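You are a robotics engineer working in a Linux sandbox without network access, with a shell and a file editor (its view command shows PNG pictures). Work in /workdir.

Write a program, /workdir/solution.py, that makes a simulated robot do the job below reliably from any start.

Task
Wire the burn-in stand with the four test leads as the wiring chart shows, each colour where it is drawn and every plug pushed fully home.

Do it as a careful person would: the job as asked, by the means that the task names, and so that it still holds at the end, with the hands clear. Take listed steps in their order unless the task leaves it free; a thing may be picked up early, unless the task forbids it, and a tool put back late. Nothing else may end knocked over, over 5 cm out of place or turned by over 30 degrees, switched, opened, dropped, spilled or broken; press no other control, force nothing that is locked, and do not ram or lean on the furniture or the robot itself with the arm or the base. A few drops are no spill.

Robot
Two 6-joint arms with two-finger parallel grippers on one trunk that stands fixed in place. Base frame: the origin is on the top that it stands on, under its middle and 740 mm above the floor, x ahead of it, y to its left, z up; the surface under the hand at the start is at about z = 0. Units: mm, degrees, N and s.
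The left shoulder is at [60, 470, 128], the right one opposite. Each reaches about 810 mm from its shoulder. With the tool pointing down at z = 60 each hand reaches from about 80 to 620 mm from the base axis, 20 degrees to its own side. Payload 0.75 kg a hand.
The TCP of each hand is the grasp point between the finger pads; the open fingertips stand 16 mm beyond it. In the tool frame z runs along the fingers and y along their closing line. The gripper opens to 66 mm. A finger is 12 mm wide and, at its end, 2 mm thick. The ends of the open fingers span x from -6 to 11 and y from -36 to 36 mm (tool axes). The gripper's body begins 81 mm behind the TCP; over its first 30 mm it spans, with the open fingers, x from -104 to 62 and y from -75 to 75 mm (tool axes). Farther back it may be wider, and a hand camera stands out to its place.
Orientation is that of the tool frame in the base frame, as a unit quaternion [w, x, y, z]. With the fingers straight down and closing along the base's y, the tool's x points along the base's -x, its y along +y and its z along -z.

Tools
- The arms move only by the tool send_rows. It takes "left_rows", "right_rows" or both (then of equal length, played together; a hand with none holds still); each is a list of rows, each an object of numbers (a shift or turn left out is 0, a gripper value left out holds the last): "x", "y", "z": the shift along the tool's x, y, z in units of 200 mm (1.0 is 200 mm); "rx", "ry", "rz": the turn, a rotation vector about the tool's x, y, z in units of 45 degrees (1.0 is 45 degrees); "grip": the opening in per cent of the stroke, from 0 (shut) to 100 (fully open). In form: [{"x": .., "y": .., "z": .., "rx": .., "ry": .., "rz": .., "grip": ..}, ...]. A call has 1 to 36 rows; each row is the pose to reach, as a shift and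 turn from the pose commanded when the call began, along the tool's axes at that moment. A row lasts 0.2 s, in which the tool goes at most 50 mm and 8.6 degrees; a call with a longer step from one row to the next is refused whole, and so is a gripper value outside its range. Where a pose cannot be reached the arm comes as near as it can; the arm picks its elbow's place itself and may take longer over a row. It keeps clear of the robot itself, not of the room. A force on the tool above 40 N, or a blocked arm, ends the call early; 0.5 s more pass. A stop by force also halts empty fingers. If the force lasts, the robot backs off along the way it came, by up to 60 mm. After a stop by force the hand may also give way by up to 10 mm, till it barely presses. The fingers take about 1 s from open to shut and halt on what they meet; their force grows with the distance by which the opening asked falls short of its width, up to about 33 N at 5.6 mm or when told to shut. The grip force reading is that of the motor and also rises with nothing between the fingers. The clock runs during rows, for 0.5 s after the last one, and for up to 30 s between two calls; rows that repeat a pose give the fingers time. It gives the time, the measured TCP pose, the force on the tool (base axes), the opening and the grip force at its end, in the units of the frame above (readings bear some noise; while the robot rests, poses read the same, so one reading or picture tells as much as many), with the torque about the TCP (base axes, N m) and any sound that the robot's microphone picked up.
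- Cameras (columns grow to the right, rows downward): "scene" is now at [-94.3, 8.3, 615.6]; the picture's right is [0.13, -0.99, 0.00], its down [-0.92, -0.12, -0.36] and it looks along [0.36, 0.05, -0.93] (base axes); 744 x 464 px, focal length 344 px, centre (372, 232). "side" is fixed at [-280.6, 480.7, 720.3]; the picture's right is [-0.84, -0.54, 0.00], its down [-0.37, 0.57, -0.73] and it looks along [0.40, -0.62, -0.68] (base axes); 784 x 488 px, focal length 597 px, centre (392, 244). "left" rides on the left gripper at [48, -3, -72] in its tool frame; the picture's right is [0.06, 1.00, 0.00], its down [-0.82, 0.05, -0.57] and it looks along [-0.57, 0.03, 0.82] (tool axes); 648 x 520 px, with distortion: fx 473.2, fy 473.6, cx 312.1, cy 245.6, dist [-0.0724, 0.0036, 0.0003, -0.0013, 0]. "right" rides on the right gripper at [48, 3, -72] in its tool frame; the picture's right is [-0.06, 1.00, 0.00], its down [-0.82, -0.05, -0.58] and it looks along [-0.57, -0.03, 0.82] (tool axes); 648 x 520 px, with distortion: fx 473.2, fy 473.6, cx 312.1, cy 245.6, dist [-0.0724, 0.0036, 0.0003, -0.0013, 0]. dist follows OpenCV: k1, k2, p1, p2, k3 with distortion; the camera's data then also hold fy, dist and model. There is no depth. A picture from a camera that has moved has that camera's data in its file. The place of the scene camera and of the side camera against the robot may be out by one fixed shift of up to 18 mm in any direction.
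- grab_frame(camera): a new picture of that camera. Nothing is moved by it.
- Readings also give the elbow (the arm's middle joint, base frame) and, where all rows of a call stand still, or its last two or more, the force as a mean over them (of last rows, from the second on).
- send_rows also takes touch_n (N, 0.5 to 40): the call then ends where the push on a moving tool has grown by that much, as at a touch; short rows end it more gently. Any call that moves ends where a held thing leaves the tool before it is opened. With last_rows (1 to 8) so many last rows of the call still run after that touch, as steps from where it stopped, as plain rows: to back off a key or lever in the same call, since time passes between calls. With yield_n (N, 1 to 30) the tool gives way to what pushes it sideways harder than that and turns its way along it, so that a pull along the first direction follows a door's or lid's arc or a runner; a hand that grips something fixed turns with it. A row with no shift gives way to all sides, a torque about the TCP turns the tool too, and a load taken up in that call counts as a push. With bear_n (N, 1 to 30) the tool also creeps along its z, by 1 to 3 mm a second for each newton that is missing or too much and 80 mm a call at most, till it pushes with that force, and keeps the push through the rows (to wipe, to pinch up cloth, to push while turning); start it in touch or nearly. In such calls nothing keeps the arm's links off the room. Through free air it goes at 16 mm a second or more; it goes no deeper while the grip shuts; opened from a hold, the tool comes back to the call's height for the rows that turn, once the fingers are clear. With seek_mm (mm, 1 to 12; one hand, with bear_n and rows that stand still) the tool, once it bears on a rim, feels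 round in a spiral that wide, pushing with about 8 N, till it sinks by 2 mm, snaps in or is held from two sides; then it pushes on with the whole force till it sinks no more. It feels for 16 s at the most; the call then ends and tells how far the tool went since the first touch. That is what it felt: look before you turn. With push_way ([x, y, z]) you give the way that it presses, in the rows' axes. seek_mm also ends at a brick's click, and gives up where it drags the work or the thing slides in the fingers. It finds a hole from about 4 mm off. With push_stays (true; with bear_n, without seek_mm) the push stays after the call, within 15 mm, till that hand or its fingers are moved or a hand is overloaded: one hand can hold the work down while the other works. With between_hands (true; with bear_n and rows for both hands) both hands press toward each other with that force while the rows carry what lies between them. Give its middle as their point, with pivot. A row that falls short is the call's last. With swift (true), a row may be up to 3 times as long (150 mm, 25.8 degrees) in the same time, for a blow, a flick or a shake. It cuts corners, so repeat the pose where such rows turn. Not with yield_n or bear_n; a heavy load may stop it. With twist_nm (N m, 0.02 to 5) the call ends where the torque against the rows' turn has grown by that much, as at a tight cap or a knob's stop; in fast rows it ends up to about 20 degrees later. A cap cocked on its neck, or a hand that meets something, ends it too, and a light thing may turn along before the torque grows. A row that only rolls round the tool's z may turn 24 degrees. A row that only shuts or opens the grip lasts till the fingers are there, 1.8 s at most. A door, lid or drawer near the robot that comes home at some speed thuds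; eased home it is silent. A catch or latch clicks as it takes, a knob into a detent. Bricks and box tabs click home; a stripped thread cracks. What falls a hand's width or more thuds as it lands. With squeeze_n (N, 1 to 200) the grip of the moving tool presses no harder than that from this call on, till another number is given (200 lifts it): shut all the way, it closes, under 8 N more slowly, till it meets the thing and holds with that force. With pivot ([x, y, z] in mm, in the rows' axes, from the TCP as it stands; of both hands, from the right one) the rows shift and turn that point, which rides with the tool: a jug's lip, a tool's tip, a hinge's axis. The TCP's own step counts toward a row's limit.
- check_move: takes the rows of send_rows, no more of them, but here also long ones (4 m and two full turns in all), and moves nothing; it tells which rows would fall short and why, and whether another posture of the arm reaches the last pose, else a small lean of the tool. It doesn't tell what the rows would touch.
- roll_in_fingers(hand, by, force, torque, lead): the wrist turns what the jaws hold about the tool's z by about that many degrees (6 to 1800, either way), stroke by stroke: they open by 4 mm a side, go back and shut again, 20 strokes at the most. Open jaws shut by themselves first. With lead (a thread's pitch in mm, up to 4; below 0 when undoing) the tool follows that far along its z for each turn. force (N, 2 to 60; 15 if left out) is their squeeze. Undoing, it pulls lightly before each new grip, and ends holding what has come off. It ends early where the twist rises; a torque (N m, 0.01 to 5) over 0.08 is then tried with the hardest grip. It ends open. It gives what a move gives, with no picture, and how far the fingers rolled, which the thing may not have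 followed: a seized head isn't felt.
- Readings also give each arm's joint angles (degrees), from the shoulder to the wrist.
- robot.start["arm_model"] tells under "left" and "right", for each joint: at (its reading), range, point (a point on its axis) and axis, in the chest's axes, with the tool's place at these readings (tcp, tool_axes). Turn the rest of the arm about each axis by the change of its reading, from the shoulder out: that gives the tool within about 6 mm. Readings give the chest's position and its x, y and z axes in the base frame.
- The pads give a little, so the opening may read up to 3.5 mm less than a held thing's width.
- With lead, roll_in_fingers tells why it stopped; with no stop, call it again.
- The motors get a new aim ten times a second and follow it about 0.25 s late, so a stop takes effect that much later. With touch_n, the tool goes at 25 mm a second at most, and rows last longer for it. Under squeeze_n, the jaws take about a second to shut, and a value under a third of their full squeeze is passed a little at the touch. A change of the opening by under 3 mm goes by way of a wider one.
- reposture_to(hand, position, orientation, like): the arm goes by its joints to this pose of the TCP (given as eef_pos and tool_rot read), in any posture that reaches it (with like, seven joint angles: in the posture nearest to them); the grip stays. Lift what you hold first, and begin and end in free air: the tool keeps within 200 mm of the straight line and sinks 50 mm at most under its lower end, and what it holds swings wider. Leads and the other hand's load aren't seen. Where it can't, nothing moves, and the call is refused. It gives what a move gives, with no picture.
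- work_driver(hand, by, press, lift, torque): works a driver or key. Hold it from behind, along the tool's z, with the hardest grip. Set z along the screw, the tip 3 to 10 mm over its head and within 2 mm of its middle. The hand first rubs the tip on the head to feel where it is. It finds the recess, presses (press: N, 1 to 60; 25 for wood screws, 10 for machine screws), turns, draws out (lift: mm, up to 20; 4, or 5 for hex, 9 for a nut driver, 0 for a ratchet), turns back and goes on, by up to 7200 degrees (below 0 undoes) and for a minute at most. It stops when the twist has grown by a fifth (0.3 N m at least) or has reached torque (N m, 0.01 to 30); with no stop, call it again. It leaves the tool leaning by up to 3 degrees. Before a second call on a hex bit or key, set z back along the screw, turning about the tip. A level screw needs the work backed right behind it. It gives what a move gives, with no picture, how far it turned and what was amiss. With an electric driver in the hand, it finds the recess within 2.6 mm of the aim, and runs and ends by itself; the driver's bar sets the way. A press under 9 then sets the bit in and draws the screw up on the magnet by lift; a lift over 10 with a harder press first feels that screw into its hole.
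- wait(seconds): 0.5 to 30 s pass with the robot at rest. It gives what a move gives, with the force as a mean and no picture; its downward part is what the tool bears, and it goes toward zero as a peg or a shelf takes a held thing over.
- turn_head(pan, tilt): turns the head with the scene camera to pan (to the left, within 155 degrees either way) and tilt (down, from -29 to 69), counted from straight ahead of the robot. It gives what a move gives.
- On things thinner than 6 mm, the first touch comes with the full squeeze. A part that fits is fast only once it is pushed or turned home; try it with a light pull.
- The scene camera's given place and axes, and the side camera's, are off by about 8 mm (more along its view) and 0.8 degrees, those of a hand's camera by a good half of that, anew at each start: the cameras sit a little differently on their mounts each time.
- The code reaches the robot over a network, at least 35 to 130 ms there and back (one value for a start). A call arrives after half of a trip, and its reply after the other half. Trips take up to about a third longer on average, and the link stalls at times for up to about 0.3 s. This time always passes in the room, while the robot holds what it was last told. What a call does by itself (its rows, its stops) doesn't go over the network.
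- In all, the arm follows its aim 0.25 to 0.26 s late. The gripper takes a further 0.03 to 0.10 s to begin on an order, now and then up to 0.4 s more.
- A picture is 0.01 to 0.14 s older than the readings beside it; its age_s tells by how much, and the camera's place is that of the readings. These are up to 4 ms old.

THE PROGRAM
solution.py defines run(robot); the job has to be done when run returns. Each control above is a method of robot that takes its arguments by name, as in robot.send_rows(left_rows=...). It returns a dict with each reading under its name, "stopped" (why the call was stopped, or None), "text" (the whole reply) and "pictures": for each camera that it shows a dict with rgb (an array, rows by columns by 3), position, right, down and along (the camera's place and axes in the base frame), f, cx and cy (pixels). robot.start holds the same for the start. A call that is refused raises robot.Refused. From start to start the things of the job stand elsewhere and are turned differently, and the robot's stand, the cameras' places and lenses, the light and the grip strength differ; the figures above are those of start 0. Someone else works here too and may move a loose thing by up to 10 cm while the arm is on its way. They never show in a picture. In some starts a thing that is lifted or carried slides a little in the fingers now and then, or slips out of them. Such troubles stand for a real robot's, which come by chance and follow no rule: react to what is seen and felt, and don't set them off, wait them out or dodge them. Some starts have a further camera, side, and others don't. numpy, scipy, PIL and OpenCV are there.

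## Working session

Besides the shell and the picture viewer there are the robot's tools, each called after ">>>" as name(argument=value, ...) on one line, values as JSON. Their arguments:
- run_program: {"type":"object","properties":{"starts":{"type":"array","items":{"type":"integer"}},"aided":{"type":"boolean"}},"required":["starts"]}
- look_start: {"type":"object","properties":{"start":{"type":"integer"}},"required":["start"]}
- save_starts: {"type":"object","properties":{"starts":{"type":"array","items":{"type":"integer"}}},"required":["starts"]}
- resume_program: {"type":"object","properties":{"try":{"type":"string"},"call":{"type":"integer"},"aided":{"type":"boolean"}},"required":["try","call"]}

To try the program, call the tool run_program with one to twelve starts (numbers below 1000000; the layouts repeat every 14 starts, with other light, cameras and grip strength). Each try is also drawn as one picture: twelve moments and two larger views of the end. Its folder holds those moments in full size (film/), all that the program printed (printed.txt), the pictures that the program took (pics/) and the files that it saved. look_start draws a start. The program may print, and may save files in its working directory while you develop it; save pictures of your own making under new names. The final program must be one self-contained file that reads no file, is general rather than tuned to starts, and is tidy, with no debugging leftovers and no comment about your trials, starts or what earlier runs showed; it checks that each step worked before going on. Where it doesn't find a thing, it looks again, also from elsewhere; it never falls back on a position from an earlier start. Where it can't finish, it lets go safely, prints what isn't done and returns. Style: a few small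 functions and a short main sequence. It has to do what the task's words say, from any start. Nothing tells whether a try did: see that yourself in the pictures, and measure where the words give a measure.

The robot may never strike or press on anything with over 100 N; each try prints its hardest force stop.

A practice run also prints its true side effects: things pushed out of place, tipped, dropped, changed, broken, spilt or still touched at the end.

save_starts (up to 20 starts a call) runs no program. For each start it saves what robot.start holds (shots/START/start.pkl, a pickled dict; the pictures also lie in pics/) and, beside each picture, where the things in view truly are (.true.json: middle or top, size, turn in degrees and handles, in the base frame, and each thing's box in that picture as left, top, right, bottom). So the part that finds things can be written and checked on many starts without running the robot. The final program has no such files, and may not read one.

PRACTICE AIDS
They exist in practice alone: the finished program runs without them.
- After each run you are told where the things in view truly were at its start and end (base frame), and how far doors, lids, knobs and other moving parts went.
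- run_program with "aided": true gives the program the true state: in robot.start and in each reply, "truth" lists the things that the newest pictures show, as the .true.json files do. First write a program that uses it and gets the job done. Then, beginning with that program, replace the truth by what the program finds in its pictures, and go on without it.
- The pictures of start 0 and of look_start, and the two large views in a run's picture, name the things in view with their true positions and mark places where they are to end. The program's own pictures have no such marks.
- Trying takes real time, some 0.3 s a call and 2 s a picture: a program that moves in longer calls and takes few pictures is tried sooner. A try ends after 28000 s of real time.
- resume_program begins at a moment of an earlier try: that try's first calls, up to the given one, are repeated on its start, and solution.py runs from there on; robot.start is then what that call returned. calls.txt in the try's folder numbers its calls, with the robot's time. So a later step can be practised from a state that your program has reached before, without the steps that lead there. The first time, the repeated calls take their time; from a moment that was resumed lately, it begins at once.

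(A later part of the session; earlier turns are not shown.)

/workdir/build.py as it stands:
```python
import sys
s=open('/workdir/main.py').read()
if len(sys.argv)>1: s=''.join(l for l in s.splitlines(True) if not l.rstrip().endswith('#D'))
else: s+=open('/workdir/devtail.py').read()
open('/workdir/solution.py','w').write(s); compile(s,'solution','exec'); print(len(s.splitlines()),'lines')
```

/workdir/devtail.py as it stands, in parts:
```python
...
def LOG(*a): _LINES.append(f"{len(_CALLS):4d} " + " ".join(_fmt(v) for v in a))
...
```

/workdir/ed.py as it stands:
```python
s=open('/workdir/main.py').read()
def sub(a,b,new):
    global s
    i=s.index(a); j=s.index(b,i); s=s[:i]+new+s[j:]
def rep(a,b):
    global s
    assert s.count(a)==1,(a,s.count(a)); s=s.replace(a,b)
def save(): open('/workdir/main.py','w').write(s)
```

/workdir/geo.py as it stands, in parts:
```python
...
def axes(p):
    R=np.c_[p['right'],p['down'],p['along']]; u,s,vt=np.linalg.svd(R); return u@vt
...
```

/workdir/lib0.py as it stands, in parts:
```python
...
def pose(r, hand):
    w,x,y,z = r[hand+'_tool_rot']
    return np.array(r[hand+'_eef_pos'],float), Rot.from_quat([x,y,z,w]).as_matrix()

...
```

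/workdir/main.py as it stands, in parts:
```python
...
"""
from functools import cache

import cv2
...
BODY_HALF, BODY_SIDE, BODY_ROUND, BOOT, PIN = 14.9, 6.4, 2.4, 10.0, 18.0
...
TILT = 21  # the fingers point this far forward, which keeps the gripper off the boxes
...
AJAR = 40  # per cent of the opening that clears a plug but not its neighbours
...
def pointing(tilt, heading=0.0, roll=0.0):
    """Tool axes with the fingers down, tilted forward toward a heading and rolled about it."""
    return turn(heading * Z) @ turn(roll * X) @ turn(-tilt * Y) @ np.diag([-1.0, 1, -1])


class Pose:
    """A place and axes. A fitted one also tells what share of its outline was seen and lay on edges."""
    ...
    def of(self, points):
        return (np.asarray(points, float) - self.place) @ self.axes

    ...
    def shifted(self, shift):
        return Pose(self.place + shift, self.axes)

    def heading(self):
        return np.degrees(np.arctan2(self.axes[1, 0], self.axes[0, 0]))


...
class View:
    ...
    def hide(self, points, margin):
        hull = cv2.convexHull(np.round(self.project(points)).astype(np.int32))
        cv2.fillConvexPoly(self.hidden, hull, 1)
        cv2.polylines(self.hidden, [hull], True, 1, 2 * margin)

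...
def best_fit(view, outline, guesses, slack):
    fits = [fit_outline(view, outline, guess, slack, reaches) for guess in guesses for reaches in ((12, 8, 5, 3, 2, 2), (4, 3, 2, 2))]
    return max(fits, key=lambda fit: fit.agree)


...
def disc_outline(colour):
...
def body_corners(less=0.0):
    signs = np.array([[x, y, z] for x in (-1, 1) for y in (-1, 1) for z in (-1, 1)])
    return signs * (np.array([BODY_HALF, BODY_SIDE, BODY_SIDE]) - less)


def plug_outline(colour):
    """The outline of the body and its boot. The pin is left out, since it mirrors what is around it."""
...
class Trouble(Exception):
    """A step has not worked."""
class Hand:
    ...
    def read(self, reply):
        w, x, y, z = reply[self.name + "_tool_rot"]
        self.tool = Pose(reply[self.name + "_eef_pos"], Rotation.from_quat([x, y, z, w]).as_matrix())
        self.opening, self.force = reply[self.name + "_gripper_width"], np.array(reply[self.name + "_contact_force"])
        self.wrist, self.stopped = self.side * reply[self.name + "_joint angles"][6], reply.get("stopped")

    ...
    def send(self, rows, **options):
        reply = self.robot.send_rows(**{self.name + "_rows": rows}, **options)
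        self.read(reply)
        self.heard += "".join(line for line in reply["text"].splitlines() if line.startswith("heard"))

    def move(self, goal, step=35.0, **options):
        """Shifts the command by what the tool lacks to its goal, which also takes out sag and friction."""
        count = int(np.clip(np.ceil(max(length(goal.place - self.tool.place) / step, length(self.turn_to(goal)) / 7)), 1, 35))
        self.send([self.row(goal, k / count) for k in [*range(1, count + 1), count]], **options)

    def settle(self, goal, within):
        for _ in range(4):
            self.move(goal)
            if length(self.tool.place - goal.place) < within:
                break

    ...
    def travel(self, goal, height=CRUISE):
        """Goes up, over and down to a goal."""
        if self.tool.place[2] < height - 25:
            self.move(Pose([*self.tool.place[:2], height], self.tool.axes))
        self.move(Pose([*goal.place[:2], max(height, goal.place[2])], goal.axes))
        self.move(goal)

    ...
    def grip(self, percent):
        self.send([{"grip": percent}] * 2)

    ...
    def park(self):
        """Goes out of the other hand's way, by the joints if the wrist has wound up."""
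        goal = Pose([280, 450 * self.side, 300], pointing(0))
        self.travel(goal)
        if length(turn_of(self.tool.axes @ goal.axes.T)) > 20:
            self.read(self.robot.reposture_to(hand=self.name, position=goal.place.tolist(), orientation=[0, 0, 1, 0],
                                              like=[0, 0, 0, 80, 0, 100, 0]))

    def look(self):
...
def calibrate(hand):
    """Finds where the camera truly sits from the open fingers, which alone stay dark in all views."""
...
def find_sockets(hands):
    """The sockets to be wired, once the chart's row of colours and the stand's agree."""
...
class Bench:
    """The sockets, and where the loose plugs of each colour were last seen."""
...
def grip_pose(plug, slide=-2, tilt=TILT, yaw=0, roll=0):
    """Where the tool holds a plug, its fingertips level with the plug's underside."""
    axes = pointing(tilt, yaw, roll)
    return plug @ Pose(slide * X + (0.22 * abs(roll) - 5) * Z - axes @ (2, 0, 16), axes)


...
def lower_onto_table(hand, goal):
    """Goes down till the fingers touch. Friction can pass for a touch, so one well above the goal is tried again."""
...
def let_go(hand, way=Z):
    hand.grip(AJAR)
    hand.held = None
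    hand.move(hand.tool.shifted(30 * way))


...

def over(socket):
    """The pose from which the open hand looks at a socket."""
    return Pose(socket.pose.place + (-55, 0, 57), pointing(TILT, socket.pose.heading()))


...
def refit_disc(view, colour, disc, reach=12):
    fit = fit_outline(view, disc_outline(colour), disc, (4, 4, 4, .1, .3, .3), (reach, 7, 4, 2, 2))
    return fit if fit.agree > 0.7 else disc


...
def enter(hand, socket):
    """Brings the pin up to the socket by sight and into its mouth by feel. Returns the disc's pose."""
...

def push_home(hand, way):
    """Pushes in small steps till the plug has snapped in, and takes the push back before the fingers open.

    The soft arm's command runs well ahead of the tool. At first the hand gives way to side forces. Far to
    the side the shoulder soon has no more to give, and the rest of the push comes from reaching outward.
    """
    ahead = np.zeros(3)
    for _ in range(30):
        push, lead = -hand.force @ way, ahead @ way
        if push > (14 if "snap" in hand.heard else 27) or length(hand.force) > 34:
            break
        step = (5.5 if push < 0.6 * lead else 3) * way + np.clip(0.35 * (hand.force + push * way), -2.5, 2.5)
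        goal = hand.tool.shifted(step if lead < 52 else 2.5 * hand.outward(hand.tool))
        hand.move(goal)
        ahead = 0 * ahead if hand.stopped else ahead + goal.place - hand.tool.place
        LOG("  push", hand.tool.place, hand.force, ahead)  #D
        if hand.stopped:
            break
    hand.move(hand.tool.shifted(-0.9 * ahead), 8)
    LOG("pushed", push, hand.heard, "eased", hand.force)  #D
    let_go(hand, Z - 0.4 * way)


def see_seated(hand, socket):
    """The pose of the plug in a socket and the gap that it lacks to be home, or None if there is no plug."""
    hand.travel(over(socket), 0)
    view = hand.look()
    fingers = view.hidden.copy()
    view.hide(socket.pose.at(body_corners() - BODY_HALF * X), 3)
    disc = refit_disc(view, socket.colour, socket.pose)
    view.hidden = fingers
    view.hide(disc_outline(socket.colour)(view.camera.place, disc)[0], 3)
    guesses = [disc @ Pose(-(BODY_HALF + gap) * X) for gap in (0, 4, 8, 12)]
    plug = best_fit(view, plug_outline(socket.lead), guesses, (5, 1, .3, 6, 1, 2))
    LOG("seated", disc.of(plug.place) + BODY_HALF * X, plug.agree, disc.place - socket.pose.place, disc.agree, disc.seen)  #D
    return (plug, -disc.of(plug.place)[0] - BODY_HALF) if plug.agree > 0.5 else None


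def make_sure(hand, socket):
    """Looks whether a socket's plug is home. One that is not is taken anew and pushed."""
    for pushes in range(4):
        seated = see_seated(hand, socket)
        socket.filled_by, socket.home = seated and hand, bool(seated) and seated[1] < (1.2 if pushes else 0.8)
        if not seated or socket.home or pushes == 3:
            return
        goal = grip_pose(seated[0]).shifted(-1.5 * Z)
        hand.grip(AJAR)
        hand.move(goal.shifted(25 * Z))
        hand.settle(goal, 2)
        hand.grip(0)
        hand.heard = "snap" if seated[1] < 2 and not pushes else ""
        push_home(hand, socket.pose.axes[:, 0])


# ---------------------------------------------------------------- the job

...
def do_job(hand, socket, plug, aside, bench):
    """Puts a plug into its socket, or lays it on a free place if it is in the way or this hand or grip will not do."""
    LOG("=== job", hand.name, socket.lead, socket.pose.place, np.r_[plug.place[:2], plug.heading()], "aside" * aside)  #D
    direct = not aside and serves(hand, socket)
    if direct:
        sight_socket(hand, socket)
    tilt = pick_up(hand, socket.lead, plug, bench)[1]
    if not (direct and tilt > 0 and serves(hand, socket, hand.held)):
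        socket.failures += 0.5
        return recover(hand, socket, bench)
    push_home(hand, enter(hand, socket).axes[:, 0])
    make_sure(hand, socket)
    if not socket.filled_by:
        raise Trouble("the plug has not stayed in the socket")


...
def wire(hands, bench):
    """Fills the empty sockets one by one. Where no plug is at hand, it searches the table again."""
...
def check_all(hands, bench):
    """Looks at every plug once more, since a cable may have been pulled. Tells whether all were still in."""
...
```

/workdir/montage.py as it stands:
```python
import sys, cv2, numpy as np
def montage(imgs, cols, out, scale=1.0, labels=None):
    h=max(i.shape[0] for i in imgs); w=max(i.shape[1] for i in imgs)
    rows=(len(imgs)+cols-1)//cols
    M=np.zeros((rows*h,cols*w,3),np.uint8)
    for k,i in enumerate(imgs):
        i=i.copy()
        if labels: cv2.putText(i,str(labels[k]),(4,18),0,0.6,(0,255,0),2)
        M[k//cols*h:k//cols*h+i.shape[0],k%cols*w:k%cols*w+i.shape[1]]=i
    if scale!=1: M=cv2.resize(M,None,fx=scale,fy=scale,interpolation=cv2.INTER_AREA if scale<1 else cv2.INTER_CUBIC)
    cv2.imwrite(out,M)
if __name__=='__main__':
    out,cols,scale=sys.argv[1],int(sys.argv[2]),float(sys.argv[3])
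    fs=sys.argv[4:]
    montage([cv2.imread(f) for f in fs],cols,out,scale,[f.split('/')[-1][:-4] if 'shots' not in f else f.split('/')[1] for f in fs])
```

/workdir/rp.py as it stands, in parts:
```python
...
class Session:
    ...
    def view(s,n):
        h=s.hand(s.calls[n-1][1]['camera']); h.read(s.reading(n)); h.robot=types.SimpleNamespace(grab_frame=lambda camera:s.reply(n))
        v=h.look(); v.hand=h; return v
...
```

```bash
cd /workdir && cat mkexp.py; cat e5.py | head -40; tail -2 runs/028_start152/calls.txt; tail -2 runs/028_start140/calls.txt
```

```text
"""mkexp.py RUN N EXPFILE : solution.py = main.py + devtail + EXPFILE; state of the replayed run at call N is injected as STATE"""
import sys, pickle, inspect, types, numpy as np
import rp
run,N,f=sys.argv[1],int(sys.argv[2]),sys.argv[3]
S=rp.Session(run); mod=rp.load(S.dir+'/solution.py'); st={'n':0}; state={}
def flat(v):
    if isinstance(v,mod.Pose): return ('Pose',v.place.tolist(),v.axes.tolist())
    if isinstance(v,mod.Hand): return ('Hand',v.name,flat(v.mount),flat(v.true_mount),flat(v.held))
    if isinstance(v,mod.Socket): return ('Socket',v.colour,v.lead,flat(v.pose),v.filled_by and v.filled_by.name)
    if isinstance(v,mod.Bench): return ('Bench',flat(v.sockets),{c:flat(p) for c,p in v.plugs.items()})
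    if isinstance(v,list): return [flat(x) for x in v]
    if isinstance(v,(str,int,float)): return v
    if isinstance(v,np.floating): return float(v)
class Bot:
    start=S.start; replay=True
    class Refused(Exception): pass
    def __getattr__(b,name):
        def call(**kw):
            st['n']+=1
            if st['n']>N:
                for fr in inspect.stack()[::-1]:
                    if fr.frame.f_globals is mod.__dict__:
                        for k,v in fr.frame.f_locals.items():
                            if k in('hand','hands','socket','bench','disc','plug'): state[k]=flat(v)
                raise rp.Done()
            return S.reply(st['n'])
        return call
try: mod.run(Bot())
except rp.Done: pass
src=open('main.py').read()+f'''
STATE={state!r}
def unflat(v,robot,cache={{}}):
    if isinstance(v,list): return [unflat(x,robot) for x in v]
    if not isinstance(v,tuple): return v
    if v[0]=="Pose": return Pose(v[1],np.array(v[2]))
    if v[0]=="Socket":
        s=Socket(v[1],v[2],unflat(v[3],robot)); s.filled_by=cache.get(v[4]); return s
    if v[0]=="Bench":
        b=Bench(unflat(v[1],robot)); b.plugs={{c:unflat(p,robot) for c,p in v[2].items()}}; return b
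    if v[1] not in cache:
        h=Hand.__new__(Hand); h.robot,h.name,h.side=robot,v[1],1 if v[1]=="left" else -1
        h.mount,h.true_mount=unflat(v[2],robot),unflat(v[3],robot); h.held=unflat(v[4],robot); h.heard=""; h.read(robot.start); cache[v[1]]=h
    return cache[v[1]]
def run(robot):
    import types
    experiment(robot,types.SimpleNamespace(**{{k:unflat(v,robot) for k,v in STATE.items()}}))
'''+open(f).read()+open('devtail.py').read()
compile(src,'s','exec'); open('solution.py','w').write(src); print('ok',list(state), S.calls[N-1][0])

def experiment(robot, s):
    hand, socket = s.hand, s.socket
    way = socket.pose.axes[:, 0]
    side = hand.side * Y
    st = {"ahead": np.zeros(3)}
    def step(v, rot=None, n=2):
        goal = Pose(hand.tool.place + v, hand.tool.axes if rot is None else turn(rot) @ hand.tool.axes)
        hand.send([hand.row(goal)] * n)
        st["ahead"] = 0 * v if hand.stopped else st["ahead"] + goal.place - hand.tool.place
        return "snap" in hand.heard or hand.stopped
    def ramp(v, limit, rots=None):
        k = 0
        while st["ahead"] @ way < limit and length(hand.force) < 35:
            st["F"] = hand.force
            if step(v, rots and rots[k % len(rots)]): return True
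            k += 1
    def A(): ramp(4 * way, 68)
    def B(): ramp(4 * way + 0.6 * side, 68)
    def C(): ramp(4 * way + 1.3 * side, 62) or ramp(-2.5 * side, 70)
    def D(): ramp(3 * way + 0.6 * side, 68, [(0, 0, 3), (0, 3, -3), (0, -3, -3), (0, -3, 3), (0, 3, 3), (0, 0, -3)])
    def E():
        if not ramp(4 * way + 1.3 * side, 50):
            st["F"] = hand.force
            go = hand.row(hand.tool.shifted(45 * way + 12 * side))
            hand.send([go, go, {}, {}])
            if hand.stopped: st["ahead"] = 0 * way
    for rep in range(4):
        for f in (A, B, C, D, E):
            x0 = hand.tool.place[0]; st["ahead"] = np.zeros(3); st["F"] = hand.force
            if "snap" not in hand.heard: f()
            LOG("#", f.__name__, hand.heard, st["F"], "->", hand.force, "ahead", st["ahead"], "went", hand.tool.place[0] - x0, (hand.stopped or "")[28:75])
            hand.move(hand.tool.shifted(-st["ahead"]), 8); st["ahead"] = np.zeros(3)
            hand.look(); LOG("#   ", [t["centre"][0] for t in _CALLS[-1][2]["truth"] if t["name"] == "yellow plug"])
            x0 = hand.tool.place[0]; hand.heard = ""
            for _ in range(25):
                F = hand.force; step(-4 * way)
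                if x0 - hand.tool.place[0] > 14: break
            LOG("#    pull", F, hand.heard)
            hand.settle(before(socket.pose, hand.held, 35), 5)
667 734.7 s send_rows
668 735.7 s send_rows
730 849.1 s send_rows
731 850.1 s send_rows
```

```bash
cd /workdir && cat > e6.py <<'E'

def experiment(robot, s):
    global over
    hand = s.hands[0]
    hand.grip(AJAR)
    for socket in [k for k in s.bench.sockets if k.lead in ("black", "red")]:
        hand.travel(Pose(socket.pose.place + (-55, 0, 57), pointing(TILT)))
        for tilt, at in ((TILT, (-55, 0, 57)), (10, (-40, 0, 62)), (5, (-40, 0, 55)), (0, (-32, 0, 55))):
            over = lambda socket: Pose(socket.pose.place + at, pointing(tilt, socket.pose.heading()))
            LOG("#", socket.lead, tilt)
            see_seated(hand, socket)
    hand.park()
E
python3 mkexp.py 028_start152 640 e6.py
```

```text
ok ['hands', 'hand', 'bench', 'socket'] send_rows
```

>>> resume_program(try="028_start152", call=640)

```text
start 152: the program ran to its end; ended at 761 s after 63 calls; force stops 0; side effects: none; picture: runs/029_start152/film.png
truly, at the start (base frame, mm): black test lead middle [80.0, 280.0, 3.0]; black plug middle [208.0, 303.0, 7.0], turned -95.0 degrees; black plug middle [201.0, 234.0, 7.0], turned -95.0 degrees; red test lead middle [117.0, 52.0, 3.0]; red plug middle [237.0, 101.0, 7.0], turned -83.0 degrees; red plug middle [246.0, 32.0, 7.0], turned -83.0 degrees; blue test lead middle [104.0, -84.0, 3.0]; blue plug middle [232.0, -56.0, 7.0], turned -93.0 degrees; blue plug middle [228.0, -125.0, 7.0], turned -93.0 degrees; yellow test lead middle [-6.0, -259.0, 3.0]; yellow plug middle [124.0, -256.0, 7.0], turned -104.0 degrees; yellow plug middle [107.0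, -324.0, 7.0], turned -104.0 degrees; wiring chart middle [530.0, -171.0, 133.0], turned -93.0 degrees
truly, at the end (base frame, mm): black test lead middle [160.0, 64.0, 19.0]; black plug middle [279.0, 150.0, 38.0], turned -90.0 degrees; black plug middle [279.0, -22.0, 38.0], turned -90.0 degrees; red test lead middle [161.0, 111.0, 18.0]; red plug middle [279.0, 200.0, 38.0], turned -90.0 degrees; red plug middle [279.0, 25.0, 38.0], turned -90.0 degrees; blue test lead middle [161.0, -209.0, 16.0]; blue plug middle [278.0, -125.0, 38.0], turned -90.0 degrees; blue plug middle [279.0, -300.0, 38.0], turned -91.0 degrees; yellow test lead middle [176.0, -215.0, 21.0]; yellow plug middle [278.0, -78.0, 38.0], turned -90.0 degrees; yellow plug middle [279.0, -350.0, 38.0], turned -90.0 degrees; wiring chart middle [530.0, -171.0, 133.0], turned -93.0 degrees
```

```bash
cd /workdir; cut -c1-100 runs/029_start152/log.txt | paste - - 
```

```text
   3 # red 21	   6 seated [0.6 -0.1 -0.0] 1.00 [0.5 -0.6 0.7] 1.00 0.69
   6 # red 10	   9 seated [-0.5 0.2 0.0] 1.00 [-3.1 -2.9 -0.4] 0.95 0.34
   9 # red 5	  12 seated [-0.4 0.2 -0.0] 1.00 [-4.2 -4.5 0.1] 0.88 0.41
  12 # red 0	  15 seated [-5.8 -5.7 0.0] 0.83 [0.0 0.0 0.0] 0.00 0.00
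  18 # black 21	  21 seated [0.3 -0.2 -0.1] 0.97 [0.3 -1.4 0.0] 1.00 0.64
  21 # black 10	  24 seated [0.0 0.0 -0.0] 1.00 [-3.2 -3.1 -0.6] 0.91 0.34
  24 # black 5	  27 seated [-4.1 -4.8 -0.1] 0.96 [0.0 0.0 0.0] 0.00 0.00
  27 # black 0	  30 seated [-12.0 -4.6 0.0] 0.27 [0.0 0.0 0.0] 0.00 0.00
  33 # red 21	  36 seated [0.7 0.1 -0.2] 0.97 [-0.3 -0.7 0.5] 1.00 0.67
  36 # red 10	  39 seated [0.4 0.4 -0.1] 1.00 [-2.3 -2.3 -0.4] 0.95 0.31
  39 # red 5	  42 seated [0.6 0.4 -0.2] 1.00 [-3.2 -3.4 0.2] 0.96 0.38
  42 # red 0	  45 seated [0.3 0.5 -0.1] 1.00 [-3.9 -4.4 0.4] 0.85 0.41
  48 # black 21	  51 seated [3.5 0.0 -0.1] 0.75 [-0.3 -0.8 0.7] 1.00 0.70
  51 # black 10	  54 seated [0.2 0.2 -0.2] 1.00 [-2.7 -2.2 0.5] 1.00 0.36
  54 # black 5	  57 seated [0.1 0.4 -0.1] 1.00 [-2.8 -3.6 -0.0] 0.88 0.38
  57 # black 0	  60 seated [-0.2 0.4 0.0] 1.00 [-3.2 -4.1 0.2] 0.88 0.39
```

```bash
cd /workdir && cat ed.py && cat > edit4.py <<'E'
from ed import *
rep('''from functools import cache
''','''from contextlib import suppress
from functools import cache
''')
rep('''        reply = self.robot.send_rows(**{self.name + "_rows": rows}, **options)
        self.read(reply)
''','''        try:
            reply = self.robot.send_rows(**{self.name + "_rows": rows}, **options)
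        except self.robot.Refused as refusal:
            raise Trouble(f"a move was refused ({refusal})") from refusal
        self.read(reply)
''')
rep('''            self.read(self.robot.reposture_to(hand=self.name, position=goal.place.tolist(), orientation=[0, 0, 1, 0],
                                              like=[0, 0, 0, 80, 0, 100, 0]))
''','''            with suppress(self.robot.Refused):
                self.read(self.robot.reposture_to(hand=self.name, position=goal.place.tolist(), orientation=[0, 0, 1, 0],
                                                  like=[0, 0, 0, 80, 0, 100, 0]))
''')
rep('''def push_home(hand, way):
    """Pushes in small steps till the plug has snapped in, and takes the push back before the fingers open.
''','''def push_home(hand, way):
    """Pushes in small steps till the plug snaps in, takes the push back and lets go. Tells whether it snapped.
''')
rep('''        if hand.stopped:
            break
    hand.move(hand.tool.shifted(-0.9 * ahead), 8)
    LOG("pushed", push, hand.heard, "eased", hand.force)  #D
    let_go(hand, Z - 0.4 * way)
''','''        if hand.stopped or hand.opening < 9:
            break
    hand.move(hand.tool.shifted(-0.9 * ahead), 8)
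    LOG("pushed", push, hand.heard, "eased", hand.force)  #D
    snapped = "snap" in hand.heard
    let_go(hand, Z - 0.4 * way)
    return snapped
''')
sub('def see_seated(','# ---------------------------------------------------------------- the job','''def fit_seated(view, socket):
    """A filled socket's disc and the plug in it, each fitted while the other is left out."""
    fingers, disc = view.hidden, socket.pose
    for _ in range(2):
        view.hidden = fingers.copy()
        view.hide(disc.at(body_corners() - BODY_HALF * X), 3)
        disc = refit_disc(view, socket.colour, disc)
    view.hidden = fingers
    view.hide(disc_outline(socket.colour)(view.camera.place, disc)[0], 3)
    guesses = [disc @ Pose(-(BODY_HALF + gap) * X) for gap in (0, 4, 8, 12)]
    plug = best_fit(view, plug_outline(socket.lead), guesses, (5, 1, .3, 6, 1, 2))
    LOG("seated", disc.of(plug.place) + BODY_HALF * X, plug.agree, disc.place - socket.pose.place, disc.agree, disc.seen)  #D
    return disc, plug


def see_gap(hand, socket):
    """How far the plug in a socket is from home, or None if there is no plug. A steeper view shows a dark one better."""
    hand.travel(over(socket), 0)
    fits = [fit_seated(hand.look(), socket)]
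    socket.pose, plug = fits[0]
    if plug.agree < 0.85 or socket.pose.of(plug.place)[0] > 1.2 - BODY_HALF:
        hand.travel(over(socket, 12).shifted((14, 0, 6)), 0)
        fits.append(fit_seated(hand.look(), socket))
    disc, plug = max(fits, key=lambda fit: fit[1].agree)
    return max(0, -disc.of(plug.place)[0] - BODY_HALF) if plug.agree > 0.5 else None


def make_sure(hand, socket, snapped):
    """Looks whether a socket's plug is home. One that is not, or was not heard to snap in, is taken anew and pushed."""
    for pushes in range(5):
        gap = see_gap(hand, socket)
        socket.filled_by = None if gap is None else hand
        socket.home = gap is not None and gap < (1.3 if snapped else 0.6 if pushes else 0)
        if gap is None or socket.home or pushes == 4:
            return
        goal = grip_pose(socket.pose @ Pose(-(BODY_HALF + gap) * X)).shifted(-1.5 * Z)
        hand.grip(AJAR)
        hand.move(goal.shifted(25 * Z))
        hand.settle(goal, 2)
        hand.grip(0)
        hand.heard = ""
        snapped = push_home(hand, socket.pose.axes[:, 0]) or snapped and gap < 2


''')
rep('''def over(socket):
    """The pose from which the open hand looks at a socket."""
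    return Pose(socket.pose.place + (-55, 0, 57), pointing(TILT, socket.pose.heading()))
''','''def over(socket, tilt=TILT):
    """The pose from which the open hand looks at a socket."""
    return Pose(socket.pose.place + (-55, 0, 57), pointing(tilt, socket.pose.heading()))
''')
rep('''    push_home(hand, enter(hand, socket).axes[:, 0])
    make_sure(hand, socket)
''','''    make_sure(hand, socket, push_home(hand, enter(hand, socket).axes[:, 0]))
''')
rep('''                make_sure(hand, socket)
''','''                make_sure(hand, socket, socket.home)
''')
sub('def run(robot):','ZZZ','') if False else None
import ed
i=ed.s.index('def run(robot):')
ed.s=ed.s[:i]+'''def withdraw(hand):
    """Sets down what a hand still holds, right where it is, and clears the bench."""
    with suppress(Trouble):
        if hand.held:
            plug = hand.tool @ hand.held
            hand.move(hand.tool.shifted(-30 * X))
            lower_onto_table(hand, hand.tool.shifted((BODY_SIDE - plug.place[2]) * Z))
        let_go(hand)
        hand.park()


def run(robot):
    hands, sockets = [Hand(robot, name) for name in ("left", "right")], []
    try:
        for hand in hands:
            hand.park()
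        for hand in hands:
            calibrate(hand)
        sockets = find_sockets(hands)
        bench = Bench(sockets)
        for _ in range(3):
            wire(hands, bench)
            if check_all(hands, bench):
                break
    except Trouble as trouble:
        print("Not done: the wiring was broken off, as", trouble)
        for hand in hands:
            withdraw(hand)
    for number, socket in enumerate(sockets, 1):
        if not socket.home:
            print(f"Not done: no {socket.lead} plug is home in coloured socket {number} from the left")
'''
save()
E
python3 edit4.py && python3 build.py && python3 - <<'E'
from rp import *
import types
S=Session('028_start152'); 
E
```

```text
s=open('/workdir/main.py').read()
def sub(a,b,new):
    global s
    i=s.index(a); j=s.index(b,i); s=s[:i]+new+s[j:]
def rep(a,b):
    global s
    assert s.count(a)==1,(a,s.count(a)); s=s.replace(a,b)
def save(): open('/workdir/main.py','w').write(s)
1116 lines
```

>>> run_program(starts=[155,156,158,159,160,161,162,163,164,165], aided=true)

```text
start 155: the program ran to its end; ended at 669 s after 613 calls; force stops 0; side effects: none; picture: runs/030_start155/film.png
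truly, at the start (base frame, mm): black test lead middle [17.0, 273.0, 3.0]; black plug middle [146.0, 296.0, 7.0], turned -96.0 degrees; black plug middle [139.0, 226.0, 7.0], turned -96.0 degrees; red test lead middle [97.0, 183.0, 3.0]; red plug middle [229.0, 180.0, 7.0], turned -110.0 degrees; red plug middle [205.0, 114.0, 7.0], turned -110.0 degrees; blue test lead middle [71.0, -121.0, 3.0]; blue plug middle [185.0, -59.0, 7.0], turned -77.0 degrees; blue plug middle [201.0, -127.0, 7.0], turned -77.0 degrees; yellow test lead middle [84.0, -279.0, 3.0]; yellow plug middle [188.0, -201.0, 7.0], turned -69.0 degrees; yellow plug middle [213.0, -266.0, 7.0], turned -69.0 degrees; wiring chart middle [514.0, -23.0, 133.0], turned -88.0 degrees
truly, at the end (base frame, mm): black test lead middle [162.0, 176.0, 19.0]; black plug middle [279.0, 250.0, 38.0], turned -90.0 degrees; black plug middle [279.0, 78.0, 38.0], turned -90.0 degrees; red test lead middle [163.0, 197.0, 20.0]; red plug middle [279.0, 300.0, 38.0], turned -90.0 degrees; red plug middle [279.0, 125.0, 38.0], turned -90.0 degrees; blue test lead middle [162.0, -110.0, 17.0]; blue plug middle [279.0, -25.0, 38.0], turned -90.0 degrees; blue plug middle [279.0, -200.0, 38.0], turned -90.0 degrees; yellow test lead middle [177.0, -115.0, 21.0]; yellow plug middle [279.0, 22.0, 38.0], turned -90.0 degrees; yellow plug middle [279.0, -250.0, 38.0], turned -90.0 degrees

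start 156: the program ran to its end; ended at 766 s after 667 calls; force stops 0; side effects: none; picture: runs/030_start156/film.png
truly, at the start (base frame, mm): black test lead middle [-8.0, 153.0, 3.0]; black plug middle [98.0, 229.0, 7.0], turned -70.0 degrees; black plug middle [122.0, 163.0, 7.0], turned -70.0 degrees; red test lead middle [116.0, 196.0, 6.0]; red plug middle [246.0, 192.0, 7.0], turned -109.0 degrees; red plug middle [223.0, 126.0, 7.0], turned -109.0 degrees; blue test lead middle [74.0, -82.0, 3.0]; blue plug middle [202.0, -56.0, 7.0], turned -94.0 degrees; blue plug middle [197.0, -126.0, 7.0], turned -94.0 degrees; yellow test lead middle [103.0, -219.0, 3.0]; yellow plug middle [232.0, -227.0, 7.0], turned -109.0 degrees; yellow plug middle [209.0, -294.0, 7.0], turned -109.0 degrees; wiring chart middle [524.0, 49.0, 133.0], turned -89.0 degrees
truly, at the end (base frame, mm): black test lead middle [162.0, 174.0, 18.0]; black plug middle [279.0, 250.0, 38.0], turned -90.0 degrees; black plug middle [279.0, 78.0, 38.0], turned -91.0 degrees; red test lead middle [161.0, 208.0, 21.0]; red plug middle [279.0, 300.0, 38.0], turned -90.0 degrees; red plug middle [279.0, 125.0, 38.0], turned -90.0 degrees; blue test lead middle [162.0, -112.0, 16.0]; blue plug middle [279.0, -25.0, 38.0], turned -90.0 degrees; blue plug middle [279.0, -200.0, 38.0], turned -90.0 degrees; yellow test lead middle [176.0, -114.0, 21.0]; yellow plug middle [279.0, 22.0, 38.0], turned -90.0 degrees; yellow plug middle [279.0, -250.0, 38.0], turned -90.0 degrees

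start 158: the program ran to its end; ended at 747 s after 641 calls; force stops 0; side effects: none; picture: runs/030_start158/film.png
truly, at the start (base frame, mm): black test lead middle [85.0, 307.0, 3.0]; black plug middle [215.0, 319.0, 7.0], turned -101.0 degrees; black plug middle [202.0, 250.0, 7.0], turned -101.0 degrees; red test lead middle [34.0, 86.0, 3.0]; red plug middle [160.0, 119.0, 7.0], turned -91.0 degrees; red plug middle [159.0, 49.0, 7.0], turned -91.0 degrees; blue test lead middle [102.0, -107.0, 3.0]; blue plug middle [215.0, -67.0, 7.0], turned -73.0 degrees; blue plug middle [235.0, -134.0, 7.0], turned -73.0 degrees; yellow test lead middle [-1.0, -149.0, 3.0]; yellow plug middle [126.0, -178.0, 7.0], turned -118.0 degrees; yellow plug middle [93.0, -239.0, 7.0], turned -118.0 degrees; wiring chart middle [527.0, 29.0, 133.0], turned -92.0 degrees
truly, at the end (base frame, mm): black test lead middle [162.0, 178.0, 20.0]; black plug middle [279.0, 250.0, 38.0], turned -90.0 degrees; black plug middle [279.0, 78.0, 38.0], turned -90.0 degrees; red test lead middle [162.0, 201.0, 19.0]; red plug middle [279.0, 300.0, 38.0], turned -90.0 degrees; red plug middle [279.0, 125.0, 38.0], turned -90.0 degrees; blue test lead middle [163.0, -100.0, 17.0]; blue plug middle [278.0, -25.0, 38.0], turned -90.0 degrees; blue plug middle [279.0, -200.0, 38.0], turned -90.0 degrees; yellow test lead middle [176.0, -114.0, 22.0]; yellow plug middle [279.0, 22.0, 38.0], turned -90.0 degrees; yellow plug middle [279.0, -250.0, 38.0], turned -90.0 degrees

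start 159: the program ran to its end; ended at 1523 s after 3322 calls; force stops 0; side effects: none; picture: runs/030_start159/film.png
truly, at the start (base frame, mm): black test lead middle [35.0, 249.0, 3.0]; black plug middle [156.0, 200.0, 7.0], turned -128.0 degrees; black plug middle [113.0, 144.0, 7.0], turned -128.0 degrees; red test lead middle [52.0, 72.0, 3.0]; red plug middle [173.0, 24.0, 7.0], turned -127.0 degrees; red plug middle [131.0, -31.0, 7.0], turned -127.0 degrees; blue test lead middle [44.0, -216.0, 4.0]; blue plug middle [161.0, -160.0, 7.0], turned -80.0 degrees; blue plug middle [174.0, -229.0, 7.0], turned -81.0 degrees; yellow test lead middle [-9.0, -272.0, 3.0]; yellow plug middle [120.0, -286.0, 7.0], turned -110.0 degrees; yellow plug middle [94.0, -351.0, 7.0], turned -112.0 degrees; wiring chart middle [528.0, -126.0, 133.0], turned -88.0 degrees
truly, at the end (base frame, mm): black test lead middle [160.0, 71.0, 19.0]; black plug middle [277.0, 150.0, 38.0], turned -90.0 degrees; black plug middle [279.0, -22.0, 38.0], turned -90.0 degrees; red test lead middle [194.0, 76.0, 24.0]; red plug middle [278.0, 182.0, 18.0], turned 15.0 degrees; red plug middle [279.0, 25.0, 38.0], turned -90.0 degrees; blue test lead middle [161.0, -208.0, 19.0]; blue plug middle [279.0, -125.0, 38.0], turned -90.0 degrees; blue plug middle [279.0, -300.0, 38.0], turned -90.0 degrees; yellow test lead middle [135.0, -187.0, 11.0]; yellow plug middle [279.0, -78.0, 38.0], turned -90.0 degrees; yellow plug middle [107.0, -387.0, 7.0], turned 166.0 degrees; wiring chart middle [528.0, -126.0, 133.0], turned -88.0 degrees
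CRASH options)
  File "solution.py", line 1097, in call
    if _CALLS and max(c[2].get("clock", 0) for c in _CALLS[-4:]) > _LIMIT: raise SystemError("dev time limit")
                                                                           ^^^^^^^^^^^^^^^^^^^^^^^^^^^^^^^^^^^
SystemError: dev time limit

start 160: the program ran to its end; ended at 720 s after 652 calls; force stops 0; side effects: none; picture: runs/030_start160/film.png
truly, at the start (base frame, mm): black test lead middle [76.0, 275.0, 3.0]; black plug middle [202.0, 310.0, 7.0], turned -90.0 degrees; black plug middle [202.0, 240.0, 7.0], turned -90.0 degrees; red test lead middle [69.0, 85.0, 3.0]; red plug middle [198.0, 102.0, 7.0], turned -98.0 degrees; red plug middle [189.0, 33.0, 7.0], turned -98.0 degrees; blue test lead middle [108.0, -106.0, 3.0]; blue plug middle [202.0, -17.0, 7.0], turned -62.0 degrees; blue plug middle [235.0, -79.0, 7.0], turned -62.0 degrees; yellow test lead middle [19.0, -278.0, 3.0]; yellow plug middle [132.0, -214.0, 7.0], turned -76.0 degrees; yellow plug middle [149.0, -282.0, 7.0], turned -76.0 degrees; wiring chart middle [528.0, 78.0, 133.0], turned -91.0 degrees
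truly, at the end (base frame, mm): black test lead middle [164.0, 179.0, 16.0]; black plug middle [279.0, 250.0, 38.0], turned -90.0 degrees; black plug middle [279.0, 78.0, 38.0], turned -90.0 degrees; red test lead middle [162.0, 204.0, 19.0]; red plug middle [279.0, 300.0, 38.0], turned -90.0 degrees; red plug middle [279.0, 125.0, 38.0], turned -90.0 degrees; blue test lead middle [161.0, -112.0, 16.0]; blue plug middle [279.0, -25.0, 38.0], turned -90.0 degrees; blue plug middle [279.0, -200.0, 38.0], turned -90.0 degrees; yellow test lead middle [176.0, -114.0, 21.0]; yellow plug middle [279.0, 22.0, 38.0], turned -90.0 degrees; yellow plug middle [279.0, -250.0, 38.0], turned -90.0 degrees

start 161: the program ran to its end; ended at 774 s after 685 calls; force stops 0; side effects: none; picture: runs/030_start161/film.png
truly, at the start (base frame, mm): black test lead middle [-27.0, 133.0, 2.0]; black plug middle [68.0, 222.0, 7.0], turned -62.0 degrees; black plug middle [101.0, 160.0, 7.0], turned -62.0 degrees; red test lead middle [108.0, -82.0, 3.0]; red plug middle [204.0, 7.0, 7.0], turned -63.0 degrees; red plug middle [235.0, -56.0, 7.0], turned -63.0 degrees; blue test lead middle [19.0, -92.0, 4.0]; blue plug middle [145.0, -59.0, 7.0], turned -90.0 degrees; blue plug middle [144.0, -127.0, 7.0], turned -96.0 degrees; yellow test lead middle [58.0, -214.0, 3.0]; yellow plug middle [187.0, -227.0, 7.0], turned -111.0 degrees; yellow plug middle [162.0, -292.0, 7.0], turned -111.0 degrees; wiring chart middle [542.0, -64.0, 133.0], turned -90.0 degrees
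truly, at the end (base frame, mm): black test lead middle [160.0, 64.0, 19.0]; black plug middle [279.0, 150.0, 38.0], turned -91.0 degrees; black plug middle [279.0, -22.0, 38.0], turned -90.0 degrees; red test lead middle [161.0, 113.0, 17.0]; red plug middle [279.0, 200.0, 38.0], turned -90.0 degrees; red plug middle [279.0, 25.0, 38.0], turned -90.0 degrees; blue test lead middle [161.0, -216.0, 18.0]; blue plug middle [278.0, -125.0, 38.0], turned -89.0 degrees; blue plug middle [279.0, -300.0, 38.0], turned -90.0 degrees; yellow test lead middle [177.0, -215.0, 19.0]; yellow plug middle [279.0, -78.0, 38.0], turned -90.0 degrees; yellow plug middle [279.0, -350.0, 38.0], turned -90.0 degrees

start 162: the program ran to its end; ended at 769 s after 721 calls; force stops 0; side effects: none; picture: runs/030_start162/film.png
truly, at the start (base frame, mm): black test lead middle [101.0, 299.0, 3.0]; black plug middle [218.0, 356.0, 7.0], turned -80.0 degrees; black plug middle [231.0, 287.0, 7.0], turned -80.0 degrees; red test lead middle [27.0, 108.0, 4.0]; red plug middle [156.0, 88.0, 7.0], turned -114.0 degrees; red plug middle [127.0, 24.0, 7.0], turned -115.0 degrees; blue test lead middle [93.0, 50.0, 3.0]; blue plug middle [223.0, 38.0, 7.0], turned -111.0 degrees; blue plug middle [198.0, -27.0, 7.0], turned -111.0 degrees; yellow test lead middle [45.0, -116.0, 3.0]; yellow plug middle [168.0, -157.0, 7.0], turned -124.0 degrees; yellow plug middle [129.0, -215.0, 7.0], turned -124.0 degrees; wiring chart middle [523.0, 89.0, 133.0], turned -92.0 degrees
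truly, at the end (base frame, mm): black test lead middle [163.0, 179.0, 18.0]; black plug middle [279.0, 250.0, 38.0], turned -90.0 degrees; black plug middle [279.0, 78.0, 38.0], turned -90.0 degrees; red test lead middle [162.0, 201.0, 20.0]; red plug middle [279.0, 300.0, 38.0], turned -90.0 degrees; red plug middle [279.0, 125.0, 38.0], turned -90.0 degrees; blue test lead middle [162.0, -111.0, 17.0]; blue plug middle [279.0, -25.0, 38.0], turned -90.0 degrees; blue plug middle [279.0, -200.0, 38.0], turned -90.0 degrees; yellow test lead middle [177.0, -115.0, 19.0]; yellow plug middle [279.0, 22.0, 38.0], turned -89.0 degrees; yellow plug middle [279.0, -250.0, 38.0], turned -90.0 degrees

start 163: the program ran to its end; ended at 686 s after 626 calls; force stops 0; side effects: none; picture: runs/030_start163/film.png
truly, at the start (base frame, mm): black test lead middle [58.0, 289.0, 3.0]; black plug middle [183.0, 327.0, 7.0], turned -89.0 degrees; black plug middle [184.0, 257.0, 7.0], turned -89.0 degrees; red test lead middle [29.0, 117.0, 3.0]; red plug middle [160.0, 118.0, 7.0], turned -105.0 degrees; red plug middle [141.0, 50.0, 7.0], turned -105.0 degrees; blue test lead middle [87.0, -170.0, 3.0]; blue plug middle [169.0, -69.0, 7.0], turned -55.0 degrees; blue plug middle [209.0, -126.0, 7.0], turned -55.0 degrees; yellow test lead middle [94.0, -302.0, 3.0]; yellow plug middle [191.0, -216.0, 7.0], turned -64.0 degrees; yellow plug middle [222.0, -279.0, 7.0], turned -64.0 degrees; wiring chart middle [545.0, 122.0, 133.0], turned -90.0 degrees
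truly, at the end (base frame, mm): black test lead middle [164.0, 182.0, 18.0]; black plug middle [279.0, 250.0, 38.0], turned -90.0 degrees; black plug middle [279.0, 78.0, 38.0], turned -90.0 degrees; red test lead middle [161.0, 206.0, 19.0]; red plug middle [279.0, 300.0, 38.0], turned -90.0 degrees; red plug middle [279.0, 125.0, 38.0], turned -91.0 degrees; blue test lead middle [162.0, -110.0, 16.0]; blue plug middle [279.0, -25.0, 38.0], turned -90.0 degrees; blue plug middle [279.0, -200.0, 38.0], turned -90.0 degrees; yellow test lead middle [177.0, -115.0, 21.0]; yellow plug middle [279.0, 22.0, 38.0], turned -90.0 degrees; yellow plug middle [279.0, -250.0, 38.0], turned -90.0 degrees

start 164: the program ran to its end; ended at 686 s after 639 calls; force stops 0; side effects: none; picture: runs/030_start164/film.png
truly, at the start (base frame, mm): black test lead middle [21.0, 173.0, 3.0]; black plug middle [124.0, 252.0, 7.0], turned -68.0 degrees; black plug middle [150.0, 188.0, 7.0], turned -68.0 degrees; red test lead middle [123.0, 78.0, 3.0]; red plug middle [245.0, 124.0, 7.0], turned -85.0 degrees; red plug middle [251.0, 55.0, 7.0], turned -85.0 degrees; blue test lead middle [76.0, -202.0, 3.0]; blue plug middle [200.0, -163.0, 7.0], turned -88.0 degrees; blue plug middle [203.0, -233.0, 7.0], turned -88.0 degrees; yellow test lead middle [0.0, -287.0, 3.0]; yellow plug middle [129.0, -267.0, 7.0], turned -97.0 degrees; yellow plug middle [120.0, -337.0, 7.0], turned -97.0 degrees; wiring chart middle [540.0, -4.0, 133.0], turned -90.0 degrees
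truly, at the end (base frame, mm): black test lead middle [160.0, 64.0, 19.0]; black plug middle [278.0, 150.0, 38.0], turned -91.0 degrees; black plug middle [279.0, -22.0, 38.0], turned -90.0 degrees; red test lead middle [160.0, 113.0, 18.0]; red plug middle [279.0, 200.0, 38.0], turned -90.0 degrees; red plug middle [278.0, 25.0, 38.0], turned -90.0 degrees; blue test lead middle [161.0, -209.0, 16.0]; blue plug middle [278.0, -125.0, 38.0], turned -90.0 degrees; blue plug middle [279.0, -300.0, 38.0], turned -91.0 degrees; yellow test lead middle [176.0, -214.0, 21.0]; yellow plug middle [279.0, -78.0, 38.0], turned -90.0 degrees; yellow plug middle [279.0, -350.0, 38.0], turned -90.0 degrees

start 165: the program ran to its end; ended at 974 s after 979 calls; force stops 0; side effects: none; picture: runs/030_start165/film.png
truly, at the start (base frame, mm): black test lead middle [65.0, 240.0, 3.0]; black plug middle [195.0, 226.0, 7.0], turned -111.0 degrees; black plug middle [169.0, 161.0, 7.0], turned -111.0 degrees; red test lead middle [45.0, -82.0, 3.0]; red plug middle [144.0, 3.0, 7.0], turned -65.0 degrees; red plug middle [174.0, -61.0, 7.0], turned -65.0 degrees; blue test lead middle [65.0, -242.0, 5.0]; blue plug middle [143.0, -139.0, 7.0], turned -54.0 degrees; blue plug middle [184.0, -195.0, 7.0], turned -54.0 degrees; yellow test lead middle [-33.0, -264.0, 2.0]; yellow plug middle [97.0, -258.0, 7.0], turned -103.0 degrees; yellow plug middle [81.0, -326.0, 7.0], turned -103.0 degrees; wiring chart middle [521.0, -113.0, 133.0], turned -85.0 degrees
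truly, at the end (base frame, mm): black test lead middle [160.0, 64.0, 18.0]; black plug middle [279.0, 150.0, 38.0], turned -90.0 degrees; black plug middle [279.0, -22.0, 38.0], turned -90.0 degrees; red test lead middle [160.0, 114.0, 19.0]; red plug middle [279.0, 200.0, 38.0], turned -90.0 degrees; red plug middle [278.0, 25.0, 38.0], turned -91.0 degrees; blue test lead middle [161.0, -214.0, 19.0]; blue plug middle [279.0, -125.0, 38.0], turned -90.0 degrees; blue plug middle [279.0, -300.0, 38.0], turned -90.0 degrees; yellow test lead middle [177.0, -214.0, 19.0]; yellow plug middle [278.0, -78.0, 38.0], turned -90.0 degrees; yellow plug middle [279.0, -350.0, 38.0], turned -90.0 degrees
```

```bash
cd /workdir && cat > ps.sh <<'E'
#!/bin/bash
grep -E "===|pushed|seated|TROUBLE" runs/$1/log.txt | awk '/===/{printf "\n%s %s %s %s %s:", $1,$4,$5,$7,$12} /pushed/{printf " P%.0f%s", $3, ($0~/snap/?"s":"")} /seated/{printf " g%s", substr($3,2)} /TROUBLE/{$1="";$2=""; printf " !%s", $0}'; echo
E
chmod +x ps.sh; ./ps.sh 030_start159; ./ps.sh 030_start165
```

```text
92 left red 197.8 aside:
138 right red 22.6 : P16s g0.8
216 right blue -129.2 : P16s g0.3
276 right yellow -79.8 : P24s g1.1
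338 right blue -292.3 : P15s g0.3
391 right yellow -343.6 : !  the hand cannot get at the plug
607 left black -24.4 : P20s g-0.1 g0.3
691 left black 148.7 : P30 g-11.2 P27 g-2.0 P29 g-2.7 g-2.5 P29 g0.5 g-1.8 P30 g0.9 g-2.2
868 left red 197.8 : !  the hand cannot get at the plug
897 right yellow -345.3 : !  the hand cannot get at the plug
1215 left red 196.7 : !  the hand cannot get at the plug
1244 right yellow -344.7 : !  the hand cannot get at the plug
1691 left red 196.6 : !  the hand cannot get at the plug
1720 right yellow -344.9 : !  the hand cannot get at the plug
2153 left red 196.3 : !  the hand cannot get at the plug
2182 right yellow -344.9 : !  the hand cannot get at the plug
2613 left red 196.6 : !  the hand cannot get at the plug
2640 right yellow -344.5 : !  the hand cannot get at the plug
3079 left red 196.7 : !  the hand cannot get at the plug
3112 right yellow -344.8 :

93 left black -30.4 : P21s g0.1 g0.1
157 left black 143.7 : P16s g0.1
214 left red 192.8 : P20s g-1.1
290 right red 16.8 : !  the pin does not find the hole
394 right blue -133.7 : P18s g0.4
450 right yellow -86.2 : !  the fingers have not closed on this plug alone
586 right yellow -353.1 : P21s g-0.4
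717 right blue -301.5 : P15s g0.2
772 left red 26.0 : P26s g-0.4
839 right yellow -76.0 : P19s g0.3 g-1.4 P28 g-0.4 g-0.2 g-0.2 g0.1 g0.1 g0.2 g0.2 g0.2 g-0.3
```

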